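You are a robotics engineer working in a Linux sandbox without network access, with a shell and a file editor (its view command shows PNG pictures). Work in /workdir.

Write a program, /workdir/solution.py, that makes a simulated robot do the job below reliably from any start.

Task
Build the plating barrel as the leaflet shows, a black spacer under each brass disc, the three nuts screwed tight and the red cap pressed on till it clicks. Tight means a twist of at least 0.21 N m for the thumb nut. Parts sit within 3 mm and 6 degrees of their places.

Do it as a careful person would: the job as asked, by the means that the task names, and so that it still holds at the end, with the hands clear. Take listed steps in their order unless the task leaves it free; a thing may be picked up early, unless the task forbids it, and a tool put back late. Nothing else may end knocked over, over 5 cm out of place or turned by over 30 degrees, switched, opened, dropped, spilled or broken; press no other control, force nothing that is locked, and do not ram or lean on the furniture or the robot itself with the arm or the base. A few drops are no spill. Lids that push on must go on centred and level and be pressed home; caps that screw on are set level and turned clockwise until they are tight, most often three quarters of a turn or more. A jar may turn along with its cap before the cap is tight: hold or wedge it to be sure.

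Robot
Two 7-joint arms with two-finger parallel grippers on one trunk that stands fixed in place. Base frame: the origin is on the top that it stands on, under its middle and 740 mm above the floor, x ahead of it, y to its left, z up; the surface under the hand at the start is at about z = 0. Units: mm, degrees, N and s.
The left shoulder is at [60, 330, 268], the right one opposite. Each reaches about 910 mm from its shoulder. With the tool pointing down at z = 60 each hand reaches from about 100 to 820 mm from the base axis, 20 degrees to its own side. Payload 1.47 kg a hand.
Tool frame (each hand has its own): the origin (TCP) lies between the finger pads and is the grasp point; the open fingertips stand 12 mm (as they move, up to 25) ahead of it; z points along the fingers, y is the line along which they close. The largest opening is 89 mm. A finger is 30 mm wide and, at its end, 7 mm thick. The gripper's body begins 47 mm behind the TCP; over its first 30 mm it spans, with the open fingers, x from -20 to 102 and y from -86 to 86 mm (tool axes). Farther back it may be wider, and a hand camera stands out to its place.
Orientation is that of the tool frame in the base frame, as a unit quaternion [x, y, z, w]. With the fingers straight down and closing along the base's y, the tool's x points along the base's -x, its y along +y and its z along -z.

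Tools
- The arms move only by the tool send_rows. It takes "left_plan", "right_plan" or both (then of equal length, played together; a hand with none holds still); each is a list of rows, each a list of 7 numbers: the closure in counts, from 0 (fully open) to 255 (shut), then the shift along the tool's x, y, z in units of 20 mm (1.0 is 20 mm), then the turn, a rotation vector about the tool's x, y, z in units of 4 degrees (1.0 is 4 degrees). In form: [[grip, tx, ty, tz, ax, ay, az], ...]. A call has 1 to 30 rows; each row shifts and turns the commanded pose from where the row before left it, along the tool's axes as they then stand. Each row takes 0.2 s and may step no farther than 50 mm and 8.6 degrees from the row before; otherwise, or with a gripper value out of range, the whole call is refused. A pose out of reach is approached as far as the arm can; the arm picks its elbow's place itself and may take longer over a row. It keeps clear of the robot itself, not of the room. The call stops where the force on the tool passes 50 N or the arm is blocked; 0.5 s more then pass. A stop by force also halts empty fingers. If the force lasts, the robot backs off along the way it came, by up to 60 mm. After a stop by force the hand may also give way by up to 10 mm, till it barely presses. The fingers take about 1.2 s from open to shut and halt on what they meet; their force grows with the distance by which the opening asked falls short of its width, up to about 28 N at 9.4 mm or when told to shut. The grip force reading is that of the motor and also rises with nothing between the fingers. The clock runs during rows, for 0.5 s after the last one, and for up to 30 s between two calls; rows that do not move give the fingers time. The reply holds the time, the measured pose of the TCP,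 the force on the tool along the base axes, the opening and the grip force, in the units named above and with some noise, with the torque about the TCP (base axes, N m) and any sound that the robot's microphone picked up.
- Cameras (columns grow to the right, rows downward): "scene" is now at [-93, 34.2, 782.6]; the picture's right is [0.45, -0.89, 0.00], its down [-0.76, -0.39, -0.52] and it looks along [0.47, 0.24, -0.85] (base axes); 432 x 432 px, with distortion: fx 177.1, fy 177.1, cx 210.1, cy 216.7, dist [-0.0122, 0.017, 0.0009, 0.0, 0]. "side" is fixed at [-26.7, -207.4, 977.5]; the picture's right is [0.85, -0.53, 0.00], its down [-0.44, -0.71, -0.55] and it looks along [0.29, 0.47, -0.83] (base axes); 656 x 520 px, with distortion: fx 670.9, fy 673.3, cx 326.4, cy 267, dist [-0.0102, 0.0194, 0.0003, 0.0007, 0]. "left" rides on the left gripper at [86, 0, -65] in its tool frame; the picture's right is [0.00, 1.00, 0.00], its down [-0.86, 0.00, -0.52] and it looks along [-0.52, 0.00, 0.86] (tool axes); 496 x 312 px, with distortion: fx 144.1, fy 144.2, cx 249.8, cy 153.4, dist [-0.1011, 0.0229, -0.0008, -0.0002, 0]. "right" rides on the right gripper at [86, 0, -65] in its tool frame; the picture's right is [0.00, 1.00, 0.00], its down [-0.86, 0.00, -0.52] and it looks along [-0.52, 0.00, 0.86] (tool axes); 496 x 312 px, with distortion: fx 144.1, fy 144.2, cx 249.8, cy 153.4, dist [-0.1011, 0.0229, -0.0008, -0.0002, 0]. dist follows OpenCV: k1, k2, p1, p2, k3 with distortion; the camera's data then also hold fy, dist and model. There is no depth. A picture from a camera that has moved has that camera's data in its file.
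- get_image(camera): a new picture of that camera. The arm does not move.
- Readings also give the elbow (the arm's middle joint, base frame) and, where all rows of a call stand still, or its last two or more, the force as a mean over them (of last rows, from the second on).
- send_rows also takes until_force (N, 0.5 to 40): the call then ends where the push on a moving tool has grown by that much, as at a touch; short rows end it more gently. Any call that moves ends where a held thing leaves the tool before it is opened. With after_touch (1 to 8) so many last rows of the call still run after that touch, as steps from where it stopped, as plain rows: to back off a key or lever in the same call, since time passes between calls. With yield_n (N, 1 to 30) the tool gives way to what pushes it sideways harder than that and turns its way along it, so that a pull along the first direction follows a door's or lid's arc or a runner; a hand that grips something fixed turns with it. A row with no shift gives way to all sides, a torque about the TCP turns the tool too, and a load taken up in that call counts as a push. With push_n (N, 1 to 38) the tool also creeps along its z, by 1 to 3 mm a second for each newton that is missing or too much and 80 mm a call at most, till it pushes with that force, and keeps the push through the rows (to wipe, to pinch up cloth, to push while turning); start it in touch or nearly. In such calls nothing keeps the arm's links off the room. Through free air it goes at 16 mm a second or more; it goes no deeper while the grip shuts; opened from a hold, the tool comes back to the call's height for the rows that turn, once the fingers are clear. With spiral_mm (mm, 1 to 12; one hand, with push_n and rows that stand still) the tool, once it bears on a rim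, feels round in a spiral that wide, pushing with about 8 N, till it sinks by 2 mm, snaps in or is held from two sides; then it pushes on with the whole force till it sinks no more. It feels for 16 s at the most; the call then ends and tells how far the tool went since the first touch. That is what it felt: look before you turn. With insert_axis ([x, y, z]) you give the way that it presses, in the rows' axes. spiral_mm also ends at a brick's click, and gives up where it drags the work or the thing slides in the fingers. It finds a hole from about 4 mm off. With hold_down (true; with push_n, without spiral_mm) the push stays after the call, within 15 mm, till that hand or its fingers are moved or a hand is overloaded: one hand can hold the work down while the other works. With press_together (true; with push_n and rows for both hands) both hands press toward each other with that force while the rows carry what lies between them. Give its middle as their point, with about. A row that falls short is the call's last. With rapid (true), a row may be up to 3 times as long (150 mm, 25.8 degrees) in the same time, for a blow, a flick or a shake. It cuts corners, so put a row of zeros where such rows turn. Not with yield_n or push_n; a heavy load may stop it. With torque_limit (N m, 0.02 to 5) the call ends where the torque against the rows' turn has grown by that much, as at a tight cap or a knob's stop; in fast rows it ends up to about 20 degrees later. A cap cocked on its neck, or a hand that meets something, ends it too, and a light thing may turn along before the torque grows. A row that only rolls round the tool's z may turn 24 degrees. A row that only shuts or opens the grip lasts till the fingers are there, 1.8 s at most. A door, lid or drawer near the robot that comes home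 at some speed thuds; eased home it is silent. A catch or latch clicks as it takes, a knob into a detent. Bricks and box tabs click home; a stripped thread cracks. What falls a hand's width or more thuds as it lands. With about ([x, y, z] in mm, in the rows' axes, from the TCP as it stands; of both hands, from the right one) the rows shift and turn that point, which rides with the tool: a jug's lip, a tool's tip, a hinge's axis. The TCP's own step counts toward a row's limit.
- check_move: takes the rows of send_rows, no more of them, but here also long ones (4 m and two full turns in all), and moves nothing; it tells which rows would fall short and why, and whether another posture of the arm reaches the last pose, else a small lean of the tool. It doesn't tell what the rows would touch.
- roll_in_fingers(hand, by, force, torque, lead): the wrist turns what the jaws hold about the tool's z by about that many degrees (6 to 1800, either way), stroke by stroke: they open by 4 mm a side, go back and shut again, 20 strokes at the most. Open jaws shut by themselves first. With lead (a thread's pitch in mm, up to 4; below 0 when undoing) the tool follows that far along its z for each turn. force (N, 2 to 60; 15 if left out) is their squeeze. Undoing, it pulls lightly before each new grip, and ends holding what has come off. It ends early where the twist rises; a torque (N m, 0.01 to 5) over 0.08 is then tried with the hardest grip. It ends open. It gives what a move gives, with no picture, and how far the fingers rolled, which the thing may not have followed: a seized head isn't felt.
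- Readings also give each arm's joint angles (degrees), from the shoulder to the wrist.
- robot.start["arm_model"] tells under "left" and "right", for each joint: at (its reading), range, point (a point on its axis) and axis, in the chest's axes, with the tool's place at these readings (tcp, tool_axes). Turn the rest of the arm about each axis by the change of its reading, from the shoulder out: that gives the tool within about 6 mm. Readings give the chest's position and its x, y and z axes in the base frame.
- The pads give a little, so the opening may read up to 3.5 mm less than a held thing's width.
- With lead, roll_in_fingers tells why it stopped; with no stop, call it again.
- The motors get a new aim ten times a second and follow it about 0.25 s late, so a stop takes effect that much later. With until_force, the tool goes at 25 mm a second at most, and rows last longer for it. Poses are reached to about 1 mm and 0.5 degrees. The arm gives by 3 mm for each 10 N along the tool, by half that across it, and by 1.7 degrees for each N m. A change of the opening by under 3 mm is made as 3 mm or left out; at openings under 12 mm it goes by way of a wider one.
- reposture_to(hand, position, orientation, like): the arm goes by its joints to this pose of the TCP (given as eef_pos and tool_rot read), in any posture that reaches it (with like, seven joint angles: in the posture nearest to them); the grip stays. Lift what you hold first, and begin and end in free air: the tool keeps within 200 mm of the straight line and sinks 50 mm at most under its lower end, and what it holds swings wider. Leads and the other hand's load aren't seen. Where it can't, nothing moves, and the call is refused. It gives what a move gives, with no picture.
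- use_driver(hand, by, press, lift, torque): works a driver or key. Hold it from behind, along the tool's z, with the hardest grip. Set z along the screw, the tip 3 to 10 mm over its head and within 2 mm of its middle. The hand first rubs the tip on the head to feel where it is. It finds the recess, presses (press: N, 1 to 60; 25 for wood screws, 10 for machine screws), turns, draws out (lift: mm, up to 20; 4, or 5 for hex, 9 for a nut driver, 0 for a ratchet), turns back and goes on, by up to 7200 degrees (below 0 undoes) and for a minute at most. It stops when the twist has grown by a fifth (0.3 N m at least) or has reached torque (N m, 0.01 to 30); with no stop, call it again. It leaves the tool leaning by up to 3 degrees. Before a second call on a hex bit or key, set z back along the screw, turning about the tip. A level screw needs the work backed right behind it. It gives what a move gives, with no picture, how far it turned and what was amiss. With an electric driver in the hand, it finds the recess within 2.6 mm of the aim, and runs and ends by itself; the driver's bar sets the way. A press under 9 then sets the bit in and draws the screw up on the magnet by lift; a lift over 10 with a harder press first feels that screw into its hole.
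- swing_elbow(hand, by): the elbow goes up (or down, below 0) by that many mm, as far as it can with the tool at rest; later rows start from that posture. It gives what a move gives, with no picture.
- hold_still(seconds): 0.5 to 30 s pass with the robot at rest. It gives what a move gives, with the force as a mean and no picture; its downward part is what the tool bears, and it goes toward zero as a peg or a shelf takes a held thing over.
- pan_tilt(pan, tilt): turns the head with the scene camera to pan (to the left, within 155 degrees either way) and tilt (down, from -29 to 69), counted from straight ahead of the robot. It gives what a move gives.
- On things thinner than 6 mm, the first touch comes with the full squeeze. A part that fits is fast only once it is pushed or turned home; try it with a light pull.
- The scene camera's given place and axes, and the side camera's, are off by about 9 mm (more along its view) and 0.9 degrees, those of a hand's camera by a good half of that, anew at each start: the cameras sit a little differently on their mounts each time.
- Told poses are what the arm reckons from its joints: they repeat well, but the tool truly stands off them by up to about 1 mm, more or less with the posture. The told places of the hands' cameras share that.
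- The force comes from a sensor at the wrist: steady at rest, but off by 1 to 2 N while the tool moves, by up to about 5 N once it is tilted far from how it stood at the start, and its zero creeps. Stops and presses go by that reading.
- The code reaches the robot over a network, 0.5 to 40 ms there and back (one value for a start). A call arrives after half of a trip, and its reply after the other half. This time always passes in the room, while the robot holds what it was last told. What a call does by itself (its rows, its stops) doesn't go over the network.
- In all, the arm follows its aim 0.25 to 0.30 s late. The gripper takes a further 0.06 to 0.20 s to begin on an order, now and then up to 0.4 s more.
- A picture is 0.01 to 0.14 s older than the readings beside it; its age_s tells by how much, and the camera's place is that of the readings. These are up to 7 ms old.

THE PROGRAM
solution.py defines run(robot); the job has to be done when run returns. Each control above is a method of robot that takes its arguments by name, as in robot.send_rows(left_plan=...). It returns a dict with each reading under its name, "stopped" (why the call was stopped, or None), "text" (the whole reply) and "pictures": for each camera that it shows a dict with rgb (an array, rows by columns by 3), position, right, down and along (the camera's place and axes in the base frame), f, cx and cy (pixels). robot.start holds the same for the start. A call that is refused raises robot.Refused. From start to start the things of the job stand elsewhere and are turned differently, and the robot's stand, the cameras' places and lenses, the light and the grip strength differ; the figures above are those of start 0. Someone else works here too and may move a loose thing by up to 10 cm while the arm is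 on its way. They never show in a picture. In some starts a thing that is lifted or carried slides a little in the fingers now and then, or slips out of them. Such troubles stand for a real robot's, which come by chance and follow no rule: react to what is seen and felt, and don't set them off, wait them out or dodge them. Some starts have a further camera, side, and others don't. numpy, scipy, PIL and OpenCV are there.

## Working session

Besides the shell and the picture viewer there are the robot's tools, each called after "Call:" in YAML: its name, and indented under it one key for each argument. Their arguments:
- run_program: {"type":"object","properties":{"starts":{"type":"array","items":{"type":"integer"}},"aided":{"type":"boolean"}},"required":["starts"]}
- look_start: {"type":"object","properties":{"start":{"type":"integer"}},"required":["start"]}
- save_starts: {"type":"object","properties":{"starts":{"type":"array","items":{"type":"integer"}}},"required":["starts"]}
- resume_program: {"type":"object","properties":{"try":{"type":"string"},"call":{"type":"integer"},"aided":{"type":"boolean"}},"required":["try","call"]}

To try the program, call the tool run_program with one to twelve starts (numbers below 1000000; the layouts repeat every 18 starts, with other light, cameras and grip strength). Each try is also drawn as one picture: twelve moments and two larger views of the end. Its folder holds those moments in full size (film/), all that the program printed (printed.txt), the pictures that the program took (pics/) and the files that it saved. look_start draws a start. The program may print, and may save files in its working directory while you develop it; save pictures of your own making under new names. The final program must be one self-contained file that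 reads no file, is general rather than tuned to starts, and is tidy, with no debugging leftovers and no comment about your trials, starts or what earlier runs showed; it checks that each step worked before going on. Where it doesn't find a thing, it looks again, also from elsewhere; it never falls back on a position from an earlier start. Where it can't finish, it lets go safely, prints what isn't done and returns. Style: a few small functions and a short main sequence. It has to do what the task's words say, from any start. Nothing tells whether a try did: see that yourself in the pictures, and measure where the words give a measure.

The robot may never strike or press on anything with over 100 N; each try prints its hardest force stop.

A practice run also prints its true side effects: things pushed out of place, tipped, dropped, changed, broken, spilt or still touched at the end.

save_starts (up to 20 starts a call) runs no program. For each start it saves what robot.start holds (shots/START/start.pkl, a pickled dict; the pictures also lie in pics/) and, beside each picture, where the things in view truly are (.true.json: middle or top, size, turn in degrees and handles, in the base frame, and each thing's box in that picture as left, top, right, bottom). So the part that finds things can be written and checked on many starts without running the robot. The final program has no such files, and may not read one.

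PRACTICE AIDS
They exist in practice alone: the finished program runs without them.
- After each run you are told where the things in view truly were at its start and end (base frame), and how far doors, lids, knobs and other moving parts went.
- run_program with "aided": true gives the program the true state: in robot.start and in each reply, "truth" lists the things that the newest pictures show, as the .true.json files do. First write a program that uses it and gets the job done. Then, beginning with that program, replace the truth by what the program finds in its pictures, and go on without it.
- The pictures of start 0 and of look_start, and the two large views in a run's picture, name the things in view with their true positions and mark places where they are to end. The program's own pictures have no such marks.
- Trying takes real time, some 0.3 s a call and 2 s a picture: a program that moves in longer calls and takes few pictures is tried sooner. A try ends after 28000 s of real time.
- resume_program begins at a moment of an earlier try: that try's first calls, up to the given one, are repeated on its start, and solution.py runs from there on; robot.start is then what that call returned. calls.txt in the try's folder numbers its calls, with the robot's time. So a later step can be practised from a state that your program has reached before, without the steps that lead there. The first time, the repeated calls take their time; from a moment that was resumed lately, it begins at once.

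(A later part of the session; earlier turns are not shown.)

```bash
cd /workdir; wc -l src/*.py; cat src/10_head.py src/20_arm.py src/30_picture.py
```

```text
   58 src/10_head.py
  118 src/20_arm.py
  160 src/30_picture.py
  114 src/35_shapes.py
  239 src/40_bench.py
  124 src/50_plan.py
  238 src/60_handle.py
   71 src/65_recover.py
  120 src/70_steps.py
   47 src/90_main.py
 1289 total
from collections import namedtuple
from contextlib import suppress
from itertools import islice, product

import cv2
import numpy as np
from scipy.ndimage import map_coordinates
from scipy.optimize import least_squares
from scipy.spatial.transform import Rotation

UP = np.array([0.0, 0.0, 1.0])
TRAVEL = 290


class GiveUp(Exception):
    """The job cannot go on."""


class Trouble(Exception):
    """A step did not work out, but may be tried again."""


class Lost(Trouble):
    """A thing is not where it was thought to be."""

    def __init__(self, thing):
        super().__init__(f"the {thing.name} is not where it should be")
        self.thing = thing


def wrap(angle, period=360):
    return (angle + period / 2) % period - period / 2


def unit(angle):
    angle = np.radians(angle)
    return np.stack([np.cos(angle), np.sin(angle), 0 * angle], -1)


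def bearing(vector):
    return np.degrees(np.arctan2(vector[..., 1], vector[..., 0]))


def flat(vector):
    return np.hypot(vector[..., 0], vector[..., 1])


def at_height(point, z):
    return np.array([point[0], point[1], z], float)


def turn(vector):
    return Rotation.from_rotvec(vector, degrees=True).as_matrix()


def pointing(heading, lean=0):
    """Tool axes with the fingers down, the camera toward `heading` and the wrist leaning that way."""
    return np.array([unit(heading), unit(heading - 90), -UP]).T @ turn([0, -lean, 0])
class Arm:
    """One arm: its latest readings, its kinematics and its plain moves."""

    def __init__(self, robot, side):
        model, chest = robot.start["arm_model"][side], np.array(robot.start["chest position"])
        self.robot, self.side, self.grip, self.heard = robot, side, 0.0, ""
        self.zero, self.limits, self.axes = (np.array(model[key], float) for key in ("at", "range", "axis"))
        self.pivots, self.tcp = model["point"] + chest, model["tcp"] + chest
        self.tool, self.shoulder = np.array(model["tool_axes"]).T, self.pivots[0]
        self.outward = np.sign(self.shoulder[1])
        self.mount = np.zeros(6)
        self.note(robot.start)

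    def note(self, reply):
        self.pos, quat, self.joints, self.opening, self.force, self.torque = (
            np.array(reply[f"{self.side}_{key}"], float)
            for key in ("eef_pos", "tool_rot", "joint angles", "opening", "contact_force", "torque"))
        self.rot = Rotation.from_quat(quat).as_matrix()
        self.heard += reply.get("heard") or ""
        return reply

    def forward(self, joints):
        rot, shift = np.eye(3), np.zeros(3)
        for pivot, step in zip(self.pivots, turn(self.axes * (joints - self.zero)[:, None])):
            rot, shift = rot @ step, shift + rot @ (pivot - step @ pivot)
        return rot @ self.tcp + shift, rot @ self.tool

    def posture(self, pos, rot):
        """Elbow-up joint angles for a tool pose, or None."""
        wrist = pos - 247 * rot[:, 2] - self.shoulder
        upper, fore, span = 297.7, 351.2, np.hypot(flat(wrist) - 76, wrist[2])
        if not 130 < span < 645:
            return None
        rise = np.arctan2(wrist[2], flat(wrist) - 76) + np.arccos((upper**2 + span**2 - fore**2) / (2 * upper * span))
        lift = 79.8 - np.degrees(rise)
        bend = 202.9 - np.degrees(np.arccos((upper**2 + fore**2 - span**2) / (2 * upper * fore)))
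        roll = self.outward * wrap(bearing(rot[:, 0]) - bearing(wrist))
        low, high = self.limits[:, 0] + 1.5, self.limits[:, 1] - 1.5
        seed = np.clip([-self.outward * bearing(wrist), lift, 0, bend, 0, 180 - bend - lift, roll], low + 1, high - 1)

        def miss(joints):
            there, axes = self.forward(joints)
            return np.r_[there - pos, 200 * (axes - rot).ravel(), 0.01 * joints[2]]

        found = least_squares(miss, seed, bounds=(low, high), max_nfev=30, xtol=1e-4)
        return found.x if np.linalg.norm(found.fun[:12]) < 1 else None

    def rolled(self, pos, roll):
        """Upright tool axes at a place, with the last joint at about `roll`."""
        return pointing(bearing(pos - self.shoulder) + self.outward * np.clip(roll, -150, 150))

    def fly(self, pos, rot, splits=2):
        """Go through free air by the joints, in legs that keep near the straight line; False if it can't."""
        goal = self.posture(pos, rot)
        if goal is None:
            return False
        via, middle = (self.pos + pos) / 2, self.forward((self.joints + goal) / 2)[0]
        if splits and (np.linalg.norm(middle - via) > 170 or middle[0] > max(pos[0], self.pos[0], 440) + 10):
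            out = via - self.shoulder
            via = via + unit(bearing(out)) * max(0, 230 - flat(out))
            if self.fly(via, self.rolled(via, (self.joints[6] + goal[6]) / 2), splits - 1):
                return self.fly(pos, rot, splits - 1)
        try:
            reply = self.note(self.robot.reposture_to(
                hand=self.side, position=pos.tolist(), like=goal.tolist(),
                orientation=Rotation.from_matrix(rot).as_quat().tolist()))
        except self.robot.Refused:
            return False
        return not reply["stopped"]

    def rows(self, pos, rot=None, step=45):
        """Rows of at most `step` mm along the straight line to a pose."""
        spin = np.zeros(3) if rot is None else Rotation.from_matrix(self.rot.T @ rot).as_rotvec(degrees=True)
        way = self.rot.T @ (pos - self.pos)
        count = int(np.clip(np.ceil(max(np.linalg.norm(way) / step, np.linalg.norm(spin) / 8)), 1, 30))
        return [[self.grip, *(way @ turn(spin * i / count) / count / 20).tolist(), *(spin / count / 4).tolist()]
                for i in range(count)]

    def send(self, rows, **options):
        return self.note(self.robot.send_rows(**{f"{self.side}_plan": rows}, **options))

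    def slide(self, pos, rot=None, step=45, **options):
        return self.send(self.rows(pos, rot, step), **options)

    def lower(self, pos, speed=25, force=6):
        """Go down gently; False if something is in the way."""
        for _ in range(6):
            way = pos - self.pos
            if self.slide(self.pos + way * min(1, 6 * speed / np.linalg.norm(way)), step=speed / 5, until_force=force)["stopped"]:
                return False
            if self.pos[2] < pos[2] + 2:
                return True
        raise Trouble(f"the {self.side} arm does not get down far enough")

    def roll(self, angle, step=24, **options):
        """Turn clockwise about the tool's own axis."""
        count = int(np.clip(np.ceil(abs(angle) / step), 1, 30))
        return self.send([[self.grip, 0, 0, 0, 0, 0, angle / count / 4]] * count, **options)

    def can_slide(self, pos):
        return "fall short" not in self.robot.check_move(**{f"{self.side}_plan": self.rows(pos, step=15)})["text"]

    def fingers(self, opening):
        """Open to so many mm; 0 squeezes as hard as the gripper can."""
        self.grip = float(np.clip((88.8 - opening) / 0.35, 0, 255)) if opening else 255.0
        self.send([[self.grip, 0, 0, 0, 0, 0, 0]])

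    def look(self):
        return Picture(self, self.robot.get_image(camera=self.side)["pictures"][self.side])

    def rise(self, z=TRAVEL):
        if self.pos[2] < z - 5:
            self.slide(at_height(self.pos, z))

    def park(self):
        self.rise()
        rest = at_height(self.shoulder + 400 * unit(75 * self.outward), TRAVEL)
        return self.fly(rest, self.rolled(rest, self.joints[6]))
LIGHT, YELLOW, BLUE, RED, WARM, BEIGE = np.array(
    [[1 / 3, 1 / 3, 1 / 3], [-0.4, 1.4, -1], [-1, 0, 1], [1, -1.5, 0.5], [1, 0, -1], [1.2, 0.8, -2]], np.float32)


def tone(colours, channel):
    """One channel of a picture. Only patches of faint warmth count as beige, so that wood and brass do not."""
    image = colours @ channel
    if channel is BEIGE:
        image = cv2.morphologyEx(np.clip(2 * np.minimum(image, 0.75 - image), 0, 1), cv2.MORPH_OPEN, np.ones((5, 5)))
    return image


class Picture:
    """A hand camera's picture: its colours are scaled so that the bench's grey is (1, 1, 1)."""

    def __init__(self, arm, data):
        self.arm, self.data = arm, data
        self.told = Rotation.from_matrix(np.array([data["right"], data["down"], data["along"]]).T).as_matrix()
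        colours = np.log(cv2.GaussianBlur(np.asarray(data["rgb"], np.float32), (0, 0), 0.6) + 6)
        some = colours[::3, ::3].reshape(-1, 3)
        grey = np.median(some - some.mean(1, keepdims=True), 0)
        some = colours[:170:2, 100:400:2].reshape(-1, 3)
        for _ in range(3):
            grey = np.median(some[np.argsort(np.ptp(some - grey, axis=1))[:len(some) // 4]], 0)
        self.colours = np.exp(colours - grey)

    def camera(self):
        """The camera's place and axes, corrected by what is known of its mount."""
        return self.data["position"] + self.told @ self.arm.mount[:3], self.told @ turn(self.arm.mount[3:])

    def project(self, points):
        eye, axes = self.camera()
        seen = (points - eye) @ axes
        x, y = (np.clip(seen[..., i] / np.maximum(seen[..., 2], 1), -4, 4) for i in (0, 1))
        k1, k2, p1, p2, k3 = self.data["dist"]
        r2 = x * x + y * y
        gain = 1 + r2 * (k1 + r2 * (k2 + r2 * k3))
        column = self.data["cx"] + self.data["f"] * (x * gain + 2 * p1 * x * y + p2 * (r2 + 2 * x * x))
        row = self.data["cy"] + self.data["fy"] * (y * gain + 2 * p2 * x * y + p1 * (r2 + 2 * y * y))
        return np.stack([column, row], -1) - 0.5

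    def sample(self, pixels, channel, rows=182):
        """A colour channel at these pixels; NaN outside the picture and where the fingers begin."""
        grid = pixels.reshape(-1, pixels.shape[-2], 2).astype(np.float32)
        image = tone(self.colours[:rows], channel)
        if channel is WARM:  # wooden things are told by their hue, even in shadow
            image /= np.sqrt(self.colours[:rows] @ LIGHT)
        return cv2.remap(image, grid, None, cv2.INTER_CUBIC, borderValue=np.nan).reshape(pixels.shape[:-1])


def ring(radius, z, sign, foot=None, centre=(0, 0)):
    """Edge points, as rows of: x, y, z, outward bearing, sign of the inside's contrast, z of the wall's foot."""
    angles = np.linspace(0, 360, int(np.clip(2.5 * radius, 16, 72)), endpoint=False)
    return np.array([[*(centre + radius * unit(a)[:2]), z, a, sign, z if foot is None else foot] for a in angles])


def arc(radius, z, sign):
    """The part of a ring's edge points that faces along x."""
    return np.array([[*radius * unit(a)[:2], z, a, sign, z] for a in np.linspace(-50, 50, 9)])


def side(start, end, z, sign, count, foot=None):
    """Edge points along a line that has the inside on its left."""
    start, end = np.array(start, float), np.array(end, float)
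    return np.array([[*(start + (end - start) * (i + 1) / (count + 1)), z, bearing(end - start) - 90, sign,
                      z if foot is None else foot] for i in range(count)])


def placed(shape, pose):
    """Edge points turned by pose[3] and moved to pose[:3]."""
    shape = shape + [0, 0, 0, pose[3], 0, pose[2]]
    shape[:, :3] = shape[:, :3] @ turn(pose[3] * UP).T + pose[:3]
    return shape


def outline(picture, shape, pose):
    """Where the edge points lie in the picture, and the outward normals there."""
    shape = placed(shape, pose)
    facing = np.sum((picture.camera()[0] - shape[:, :3]) * unit(shape[:, 3]), 1) > 0
    points = np.c_[shape[:, :2], np.where(facing, shape[:, 5], shape[:, 2])]
    pixels = picture.project(points)
    along = picture.project(points + unit(shape[:, 3] + 90) / 10) - pixels
    return pixels, np.c_[-along[:, 1], along[:, 0]] / (flat(along)[:, None] + 1e-9)


def contrast(step, shape):
    return np.nan_to_num(np.where(shape[:, 4] == 0, abs(step), step * shape[:, 4]))


def search(pictures, shape, channel, pose, reach, yaws=(0,)):
    """The pose within `reach` mm, at one of the turns, whose outline meets the most contrast; and that contrast."""
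    steps = np.linspace(-reach, reach, 2 * min(reach, 12) + 1)
    shifts = np.stack(np.meshgrid(steps, steps, 0, 0), -1).reshape(-1, 4)
    scores = np.zeros((len(yaws), len(shifts)))
    for picture in pictures:
        for score, yaw in zip(scores, yaws):
            start = pose + [0, 0, 0, yaw]
            pixels, normals = outline(picture, shape, start)
            rates = np.array([outline(picture, shape, start + shift)[0] - pixels for shift in np.eye(4)[:2]])
            pixels = pixels + np.einsum("si,ipk->spk", shifts[:, :2], np.clip(rates, -3, 3))
            step = picture.sample(pixels - normals, channel) - picture.sample(pixels + normals, channel)
            score += np.tanh(contrast(step, shape) / 0.2).mean(1) / len(pictures)
    yaw, shift = np.unravel_index(scores.argmax(), scores.shape)
    return pose + shifts[shift] + [0, 0, 0, yaws[yaw]], scores.max()


def scan(picture, shape, channel, pose, way, reach):
    """How far along a direction the outline meets the most contrast, the nearer the likelier; and that contrast."""
    shifts, scores = np.arange(-reach, reach + 0.1, 0.2), []
    for shift in shifts:
        pixels, normals = outline(picture, shape, pose + [*shift * way, 0])
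        inside, outside = (picture.sample(pixels + half * normals, channel, 230) for half in (-0.7, 0.7))
        scores.append(contrast(inside - outside, shape).mean() / (1 + abs(shift) / 15))
    return shifts[np.argmax(scores)], max(scores)


def edges(picture, shape, channel, pose, reach):
    """The strongest edge near each outline point: its pixel, the normal there and a weight."""
    pixels, normals = outline(picture, shape, pose)
    steps = np.arange(-reach - 0.5, reach + 0.51, 0.125)
    profile = picture.sample(pixels + steps[:, None, None] * normals, channel)
    slope = contrast(profile[:-8] - profile[8:], shape)
    best = slope.argmax(0)
    weight = np.clip(slope.max(0) / 0.06, 0, 1) * (best > 0) * (best < len(slope) - 1)
    return pixels + steps[4 + best, None] * normals, normals, weight


def misfit(pictures, shape, pose, found):
    return np.concatenate([weight * np.sum((outline(picture, shape, pose)[0] - pixels) * normals, 1)
                           for picture, (pixels, normals, weight) in zip(pictures, found)])


def fit(pictures, shape, channel, pose, free=(0, 1)):
    """Refine the free entries of a pose (x, y, z, yaw) by the edges; also the share of the outline that agrees."""
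    basis = np.eye(4)[list(free)]
    for reach in (2.5, 2, 1.5):
        found = [edges(picture, shape, channel, pose, reach) for picture in pictures]
        change = least_squares(lambda x: np.r_[misfit(pictures, shape, pose + x @ basis, found), x / 50],
                               np.zeros(len(basis)), loss="cauchy", f_scale=0.4, xtol=1e-3, ftol=1e-4).x
        pose = pose + change @ basis
    weights = np.concatenate([weight for _, _, weight in found])
    return pose, np.mean(weights * (abs(misfit(pictures, shape, pose, found)) < 0.7))


def calibrate(arm, pictures, shape, pose):
    """Find how the hand's camera sits on its mount from several pictures of the wheel; gives the wheel's pose."""
    poses = [fit([picture], shape, LIGHT, search([picture], shape, LIGHT, pose, 14, (-4, 0, 4))[0], (0, 1, 3))[0]
             for picture in pictures]
    for reach in (2.5, 2, 1.5, 1.5):
        found = [edges(picture, shape, LIGHT, start, reach) for picture, start in zip(pictures, poses)]

        def residuals(x):
            arm.mount = x[3:]
            return np.r_[misfit(pictures, shape, np.insert(x[:3], 2, 0), found), x[3:6] / 8, x[6:]]

        best = least_squares(residuals, np.r_[np.delete(pose, 2), arm.mount], loss="soft_l1" if reach > 2 else "cauchy",
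                             f_scale=0.4, xtol=1e-4, ftol=1e-4).x
        arm.mount, pose = best[3:], np.insert(best[:3], 2, 0)
        poses = [pose] * len(pictures)
    return pose
```

```bash
cd /workdir; cat src/35_shapes.py src/40_bench.py
```

```text
def box(length, width, z, sign, foot=None):
    corners = np.array([[1, 1], [-1, 1], [-1, -1], [1, -1], [1, 1]]) * [length / 2, width / 2]
    return np.vstack([side(a, b, z, sign, int(max(2, flat(b - a) / 7)), foot) for a, b in zip(corners, corners[1:])])


def roller(start, end, radius, axis, sign, ends=(0, 180)):
    """Edge points of a cylinder that lies along x with its axis at a height."""
    flanks = [[x, way * radius, axis + radius / 4, 90 * way, sign, axis - radius / 4]
              for way in (-1, 1) for x in np.arange(start + 1.2, end, 2.5)]
    return np.array(flanks + [[start if way else end, y, axis + rise, way, sign, axis - rise]
                              for way in ends for y in np.linspace(-0.8, 0.8, int(0.8 * radius)) * radius
                              for rise in [np.sqrt(radius**2 - y**2)]])


def copies(shape, angles):
    return np.vstack([placed(shape, np.array([0, 0, 0, angle])) for angle in angles])


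def slot(filled):
    """The tops of the two half posts beside the wheel's slot on the x axis, and of a panel between them."""
    corners = [(45.4, 26.2), (45.4, 19), (48.4, 19), (48.4, 25.7), (56, 25.7), (56, 19.2), (58.5, 19.2), (58.5, 33.8)]
    half = np.vstack([side(a, b, 107.5, sign, count) for a, b, sign, count
                      in zip(corners, corners[1:], (0, 0, 1, 1, 1, 0, 0), (3, 1, 2, 3, 2, 1, 5))])
    if filled:
        half = np.vstack([half[half[:, 4] == 0], side((54.4, 0), (54.4, 20), 106, 1, 3), side((49.6, 20), (49.6, 0), 106, 1, 3)])
    return np.vstack([half, half * [1, -1, 1, -1, 1, 1]])


def wheel_shape(filled=()):
    return np.vstack([copies(slot(angle in filled), [angle]) for angle in SLOTS] + [ring(80.5, 16, -1)])


SLOTS, STUDS, RACK_SLOTS = range(30, 360, 60), range(0, 360, 120), range(-85, 86, 34)
LEANS, TURNING = (0, 20, -20, 35, -35, -50, -60), (40, -50, -60)
HUB = np.vstack([ring(15, 26, 1), ring(5.5, 26, -1), ring(5.5, 26, -1)])
PLATE = np.vstack([ring(76, 10, -1, 0)[::2], ring(19, 24, 1)[::2], ring(10, 24, -1)])
PANEL = box(48, 5, 90, 1)
UPRIGHTS = np.array([[x, 2.5 * way, z, 90 * way, 1, z] for x in (-23, 23) for way in (-1, 1) for z in range(30, 90, 12)])

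# solids: half length, half width, rounding, top; tips: height of the fingertips in a grip; lip: its edge as seen in a grip
Kind = namedtuple("Kind", "solids shape channel width tips lip period leans turns",
                  defaults=(None, LIGHT, 0, 0, None, 15, LEANS, None))
KINDS = {
    "mast": Kind([(0, 0, 52, 900)]),
    "base": Kind([(0, 0, 80, 90), (0, 0, 72, 300)]),
    "leaflet": Kind([(0, 215, 0, 275)], np.vstack([side((0, 210), (0, -210), 3, 1, 40), side((0, -210), (14, -210), 3, 1, 4),
                                                   side((14, 210), (0, 210), 3, 1, 4)])),
    "tray": Kind([(115, 95, 0, 18)], box(230, 190, 18, 1), WARM),
    "rack": Kind([(35, 108, 0, 30)], box(70, 216, 30, 1), WARM, period=180),
    "wheel": Kind([(0, 0, 81, 16), (0, 0, 68, 131), (0, 0, 10, 160)], np.vstack([wheel_shape(), HUB]), period=120),
    "plate": Kind([(0, 0, 76, 10), (0, 0, 19, 24)], np.vstack([PLATE, copies(ring(5, 10, -1, centre=(61.5, 0)), STUDS)]),
                  LIGHT, 37.5, 11.5, arc(76, 10, -1), 120, (0,)),
    "panel": Kind([(24, 2.5, 0, 90)], np.vstack([PANEL, UPRIGHTS]), LIGHT, 4.8, 76, side((23.5, -2), (23.5, 2), 0, 1, 3),
                  180, (0, 20, -20, 30, -30)),
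    "rod": Kind([(0, 0, 12, 14), (0, 0, 5, 131)], np.vstack([ring(4.5, 130, 1), ring(12, 13, 1, 10)]), RED, 10, 104,
                arc(11.5, 10, 1), 15, (0,)),
    "spacer": Kind([(0, 0, 9, 16)], ring(9, 16, -1, 0), LIGHT, 18, 2.5, arc(8.3, 0, -1)),
    "disc": Kind([(0, 0, 18, 8)], np.vstack([ring(18, 8, 1, 0), ring(5.5, 8, -1)]), YELLOW, 36, 1, arc(17.3, 0, 1)),
    "nut": Kind([(0, 0, 15, 16)], np.vstack([ring(14.3, 16, 1, 5), ring(4, 16, -1)]), BLUE, 29.6, 3.5,
                np.vstack([arc(14, 5, 1), ring(4, 15.5, -1)])),
    "bush": Kind([(0, 0, 16, 22)], np.vstack([ring(16, 22, 1, 12), ring(5.5, 22, -1)]), LIGHT, 32, 14, ring(5.5, 22, -1)),
    "cap": Kind([(0, 0, 9.5, 16)], ring(9.5, 16, 1, 0), RED, 18.8, 5, arc(9, 0, 1)),
}


def fallen(name, shape, channel, width, tips, *turns):
    """A part that has fallen over; if it lies, its top is toward x.

    turns: what a quarter turn makes of it, the height of a point of its axis before and after, and the angle."""
    radius = flat(shape).max()
    KINDS[name] = Kind([(0, 0, radius, shape[:, 2].max())], shape, channel, width, tips, None,
                       15 if "upturned" in name else 90 if radius < 30 else 180, (0, 20, -20, 35, -35), turns)


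fallen("lying panel", box(90, 48, 5, 1, 0), BEIGE, 48, 0.5, "panel", 2.5, 45, 90)
fallen("lying edgewise panel", box(90, 5, 48, 1), LIGHT, 4.8, 15, "panel", 24, 45, 90)
fallen("lying rod", np.vstack([roller(-65, 66, 5, 9, 1), roller(-55, -52, 12, 12, 1)]), RED, 10, 1, "rod", 8.8, 65, 93.4)
fallen("lying spacer", roller(-8, 8, 9, 9, -1), LIGHT, 18, 2, "spacer", 9, 8, 90)
fallen("lying cap", roller(-8, 8, 9.5, 9.5, 1), RED, 18.8, 2, "cap", 9.5, 8, 90)
fallen("lying nut", np.vstack([roller(-5.5, 5.5, 14.3, 15, 1), roller(-10.5, -5.5, 8, 15, 1, [180])]), BLUE, 29.6, 8, "nut", 15, 10.5, 90)
fallen("lying bush", np.vstack([roller(-5, 5, 16, 16, 1), roller(-17, -5, 9, 16, 1, [180])]), LIGHT, 32, 9, "bush", 16, 17, 90)
fallen("upturned cap", ring(5, 16, -1), RED, 18.8, 2, "lying cap", 8, 9.5, 90)
fallen("upturned nut", np.vstack([ring(14.3, 11, 1, 0), ring(4, 16, -1)]), BLUE, 29.6, 1, "lying nut", 5.5, 15, 90)
fallen("upturned bush", np.vstack([ring(9, 22, 1), ring(5.5, 22, -1)]), LIGHT, 32, 1, "lying bush", 5, 16, 90)


def postures(name):
    return [other for other in KINDS if other.split()[-1] == name.split()[-1]]


def turns_to_try(name):
    return range(0, 360, 4 if KINDS[name].solids[0][2] > 40 else 12) if "lying" in name else (0,)


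class Thing:
    """Something on the bench, with the pose (x, y, z, yaw) of its foot."""

    def __init__(self, name, pose):
        self.become(name, pose)

    def become(self, name, pose):
        self.name, self.kind, self.pose = name, KINDS[name], np.array(pose, float)
        self.shape, self.solids = self.kind.shape, self.kind.solids

    def at(self, x, y, z=0, yaw=0):
        """A pose given in the thing's own frame."""
        return self.pose + [*(turn(self.pose[3] * UP) @ [x, y, z]), yaw]

    def distance(self, points):
        local = (points - self.pose[:3]) @ turn(self.pose[3] * UP)
        if self.name == "leaflet":  # it leans back by 30 degrees on a stand
            local[..., 0] = np.minimum(local[..., 0] * 0.866 - local[..., 2] * 0.5, 0)
        return np.min([np.hypot(np.maximum(flat(np.maximum(abs(local[..., :2]) - [x, y], 0)) - rounding, 0),
                                np.maximum(local[..., 2] - top, 0)) for x, y, rounding, top in self.solids], 0)
GRID = np.stack(np.meshgrid(np.arange(-100, 660, 2), np.arange(-760, 900, 2), indexing="ij"), -1).astype(np.float32)
GROUND = np.dstack([GRID, 0 * GRID[..., 0]])
OVERVIEW = {  # bearing and distance from the shoulder, and turn of the camera
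    "left": ((45, 330, 0), (0, 320, 0), (-45, 380, 0), (-50, 520, 130), (-40, 260, 130), (40, 260, 130)),
    "right": ((0, 320, 0), (45, 380, 0), (35, 420, 130), (50, 260, 130))}


def edge_field(pictures, z, channel, soft=0.08):
    """The edges at height z seen from above, averaged over the pictures: what lies at other heights blurs away."""
    total, weights = np.zeros(GRID.shape, np.float32), np.full(GRID.shape[:2], 0.2, np.float32)
    for picture in pictures:
        eye = picture.camera()[0]
        weight = np.clip(1.6 - flat(GRID - eye[:2]) / eye[2], 0, 1)
        left, top, width, height = cv2.boundingRect(np.uint8(weight > 0))
        part = np.s_[top:top + height, left:left + width]
        pixels = picture.project(GROUND[part] + z * UP).astype(np.float32)
        view = cv2.remap(tone(np.log(picture.colours[:182]), channel), pixels, None, cv2.INTER_LINEAR, borderValue=np.nan)
        slope = np.dstack(np.gradient(cv2.GaussianBlur(view, (3, 3), 0)))
        weight = weight[part] * np.isfinite(flat(slope))
        total[part] += np.nan_to_num(slope * (weight / np.hypot(flat(slope), soft))[..., None])
        weights[part] += weight
    return total / weights[..., None]


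def match(field, shape, yaws=(0,)):
    """For each place on the bench, how well the shape fits there, and its best turn."""
    scores = []
    for yaw in yaws:
        turned = placed(shape, np.array([0, 0, 0, yaw]))
        cells = np.rint(turned[:, :2] / 2).astype(int)
        half = abs(cells).max()
        kernel = np.zeros((2 * half + 1, 2 * half + 1, 2), np.float32)
        np.add.at(kernel, tuple((cells + half).T), -unit(turned[:, 3])[:, :2] * turned[:, 4:5] / len(shape))
        scores.append(sum(cv2.filter2D(field[..., i], -1, kernel[..., i], borderType=cv2.BORDER_CONSTANT) for i in (0, 1)))
    return np.max(scores, 0), np.array(yaws)[np.argmax(scores, 0)]


def peaks(scores, yaws, count, apart):
    """The best poses (x, y, 0, yaw), each with its score."""
    found = []
    for _ in range(count):
        cell = np.unravel_index(scores.argmax(), scores.shape)
        found.append((np.array([*GRID[cell], 0, yaws[cell]], float), scores[cell]))
        scores = np.where(flat(GRID - GRID[cell]) < apart, -1, scores)
    return found


def clearance(points, things):
    return np.min([thing.distance(points) for thing in things], 0)


def nearest_views(pictures, pose, count):
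    return sorted(pictures, key=lambda picture: flat(picture.project(pose[:3]) - [248, 95]))[:count]


def spot_slate(pictures, name, shape, allowed=True):
    """The wheel or the end plate: the slate-coloured disc whose details fit best; and its score."""
    scores, yaws = match(edge_field(pictures, 12, WARM + LIGHT / 3, 0.04), np.vstack([ring(78, 0, -1), ring(82, 0, -1)]))
    pose, score = max((search([picture], shape, LIGHT, pose, 18, range(0, 120, 4))
                       for pose, _ in peaks(np.where(allowed, scores, -1), yaws, 3, 100)
                       for picture in nearest_views(pictures, pose, 2)), key=lambda found: found[1])
    return Thing(name, pose), score


def turned_to_stud(pictures, pose):
    """Of the wheel's two poses, the one with a bright stud on its x axis."""
    wheel = Thing("wheel", pose)
    feet = np.array([wheel.at(*61.5 * unit(angle)[:2], 109)[:3] for angle in range(0, 360, 60)])
    light = np.array([picture.sample(picture.project(feet), LIGHT) for picture in pictures])
    return wheel.at(0, 0, 0, 60 * (np.nanmean(light[:, 1::2]) > np.nanmean(light[:, ::2])))


def spot(pictures, name, z, allowed=True, count=1, yaws=(0,), earlier=None):
    """The likeliest things of a kind with their feet at height z, each with its score.

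    earlier: older pictures, and the cells in which whatever they show does not count."""
    kind = KINDS[name]
    z_edges = z + kind.shape[:, [2, 5]].mean()
    scores, turns = match(edge_field(pictures, z_edges, kind.channel), kind.shape, yaws)
    if earlier:
        old = match(edge_field(earlier[0], z_edges, kind.channel), kind.shape, yaws)[0]
        scores = scores - earlier[1] * np.maximum(cv2.dilate(old, np.ones((5, 5))), 0)
    return [(Thing(name, pose + [0, 0, z, 0]), score)
            for pose, score in peaks(np.where(allowed, scores, -1), turns, count, max(25, 1.5 * flat(kind.shape).max()))]


def spot_rack(pictures, allowed=True):
    """The rack, by its wood and the row of panels in it."""
    row = np.vstack([placed(PANEL, [0, y, 0, 0]) for y in RACK_SLOTS])
    wood, tops = edge_field(pictures, 30, WARM), edge_field(pictures, 98, LIGHT)
    yaws = np.arange(0, 180, 3)
    scores = np.array([match(wood, KINDS["rack"].shape, [yaw])[0] + match(tops, row, [yaw])[0] for yaw in yaws])
    pose, score = peaks(np.where(allowed, scores.max(0) / 2, -1), yaws[scores.argmax(0)], 1, 1)[0]
    return Thing("rack", pose), score


class Bench:
    """The two arms and all that is known to stand in their way."""

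    def __init__(self, robot):
        self.arms = [Arm(robot, "left"), Arm(robot, "right")]
        self.things = [Thing("mast", [0, 0, 0, 0])] + [Thing("base", [*arm.shoulder[:2], 0, 0]) for arm in self.arms]
        self.working, self.hold, self.plan, self.failed = self.arms[1], None, None, []
        self.handle, self.dragged, self.earlier = None, np.zeros(3), None

    def named(self, name):
        return [thing for thing in self.things if thing.name == name]

    def other(self, arm):
        return self.arms[arm is self.arms[0]]

    def use(self, arm):
        if arm is not self.working and not self.working.park():
            raise Trouble(f"the {self.working.side} arm cannot get out of the way")
        self.working = arm

    def free(self, room):
        """The grid cells that are so far from every known thing."""
        return clearance(GROUND, self.things) > room

    def overview(self):
        pictures = []
        for arm in self.arms:
            self.use(arm)
            arm.rise()
            for direction, radius, roll in OVERVIEW[arm.side]:
                if arm.fly(at_height(arm.shoulder + radius * unit(direction), TRAVEL), pointing(direction + roll)):
                    pictures.append(arm.look())
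        return pictures

    def circle(self, arm, centre):
        """Pictures of the wheel from all round."""
        self.use(arm)
        arm.rise()
        pictures, away = [], unit(bearing(centre - self.other(arm).shoulder))
        for roll, z, back in ((135, 200, 40), (45, 200, 40), (0, 250, 86), (-45, 200, 40), (-135, 200, 40)):
            for shift in (0, 50, 100):
                heading = bearing(centre - arm.shoulder) + roll
                out = centre - back * unit(heading) + shift * away - arm.shoulder
                pos = at_height(arm.shoulder + unit(bearing(out)) * np.clip(flat(out), 180, 660), z)
                if arm.fly(pos, pointing(heading)):
                    pictures.append(arm.look())
                    break
        arm.rise()
        return pictures

    def add(self, name, found, least, count=1):
        things = [thing for thing, score in sorted(found, key=lambda one: -one[1])[:count] if score > least]
        if len(things) < count:
            raise Trouble(f"not found: {name}")
        self.things += things
        return things[0]

    def survey(self):
        """Find everything, and calibrate the hand cameras on the wheel."""
        del self.things[3:]
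        pictures = self.overview()
        self.wheel = self.add("wheel", [spot_slate(pictures, "wheel", KINDS["wheel"].shape)], 0.25)
        for arm in self.arms[::-1]:
            close = self.circle(arm, self.wheel.pose[:3])
            self.wheel.pose = turned_to_stud(close, calibrate(arm, close, self.wheel.shape, self.wheel.pose))
            pictures += close
        self.find_furnishings(pictures)
        for name, count in (("nut", 3), ("disc", 3), ("bush", 1), ("spacer", 3)):
            self.add(name, self.spot_parts(pictures, name, count), 0.3, count)
        self.earlier = pictures, clearance(GROUND, [thing for thing in self.things if thing.kind.width]) > 5

    def find_furnishings(self, pictures):
        tray = self.add("tray", spot(pictures, "tray", 0, self.free(60), yaws=range(0, 180, 3)), 0.3)
        rack = self.add("rack", [spot_rack(pictures, self.free(20))], 0.2)
        self.add("plate", [spot_slate(pictures, "plate", KINDS["plate"].shape, self.free(60))], 0.2)
        self.things += [Thing("panel", rack.at(0, y, 8)) for y in RACK_SLOTS]
        self.things += [leaflet for leaflet, score in spot(pictures, "leaflet", 0, self.free(15) & (GRID[..., 0] > 300), 2,
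                                                           range(-25, 26)) if score > 0.38]
        cap = spot(pictures, "cap", 20, self.on(tray))[0][0]
        tray.pose[3] += 180 * ((cap.pose - tray.pose)[:3] @ unit(tray.pose[3] + 90) < 0)
        self.things += [Thing("rod", tray.at(-84, 62, 9)), Thing("cap", tray.at(28, 62, 20))]
        self.rod_hole = self.things[-2].pose

    def views(self, centre):
        """Pictures of a place from several sides."""
        arm, pictures = self.working, []
        arm.rise()
        for roll in (-100, 0, 100):
            heading = bearing(centre - arm.shoulder) + roll
            out = centre - 30 * unit(heading) - arm.shoulder
            if arm.fly(at_height(arm.shoulder + unit(bearing(out)) * np.clip(flat(out), 220, 600), TRAVEL), pointing(heading)):
                pictures.append(arm.look())
        return pictures

    def find_again(self, thing):
        """Look for the wheel, the plate or the rack after it has moved: first nearby, then all over the bench."""
        if thing in self.things:
            self.things.remove(thing)
        pictures = self.views(thing.pose[:3])
        for reach in (200, 2000):
            pictures += self.overview() if reach > 200 or not pictures else []
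            near = flat(GRID - thing.pose[:2]) < reach
            if thing.name == "rack":
                found, score = spot_rack(pictures, near)
            else:
                found, score = spot_slate(pictures, thing.name, thing.shape, near & self.free(60))
            if score > 0.2:
                turned = wrap(found.pose[3] - thing.pose[3], 180 if thing.name == "rack" else 60 if thing is self.wheel else 120)
                self.move(thing, np.r_[found.pose[:3], thing.pose[3] + turned])
                return self.things.append(thing)
        raise GiveUp(f"the {thing.name} is nowhere to be seen")

    def move(self, thing, pose):
        """Note a thing's new pose; the rack takes its panels along."""
        panels = self.named("panel") * (thing.name == "rack")
        slots = [(panel.pose - thing.pose)[:3] @ unit(thing.pose[3] + 90) for panel in panels]
        thing.pose = pose
        for panel, y in zip(panels, slots):
            panel.pose = thing.at(0, RACK_SLOTS[np.argmin(abs(y - RACK_SLOTS))], 8)

    def holders(self, name):
        """The vacant places in which the rod or a panel can stand."""
        if name == "rod":
            return [Thing(name, self.rod_hole)]
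        slots = [Thing(name, self.named("rack")[0].at(0, y, 8)) for y in RACK_SLOTS]
        return [slot for slot in slots if all(flat(slot.pose - panel.pose) > 17 for panel in self.named(name))]

    def on(self, tray):
        return tray.distance(GROUND) == 0

    def spot_parts(self, pictures, name, count):
        """Small parts of a kind, on the bench or on the tray."""
        if name in ("rod", "panel"):
            return [(one, search(nearest_views(pictures, one.pose, 3), one.shape, one.kind.channel, one.pose, 3)[1])
                    for one in self.holders(name)]
        tray = self.named("tray")[0]
        bore = flat(GRID - tray.at(-28, 62)[:2]) < 16
        others = [thing for thing in self.things if thing is not tray]
        free = clearance(GROUND, others) > (5 if KINDS[name].turns else KINDS[name].width / 2)
        levels = [(0, ~self.on(tray)), (18, self.on(tray) & ~bore)] + [(6, bore)] * (name == "bush")
        kit = self.named("wheel") + self.named("rack") + [tray]
        return [(thing, score - clearance(thing.pose[:3], kit) / 1500) for z, where in levels
                for thing, score in spot(pictures, name, z, free & where, count + 3, turns_to_try(name), self.earlier)]
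```

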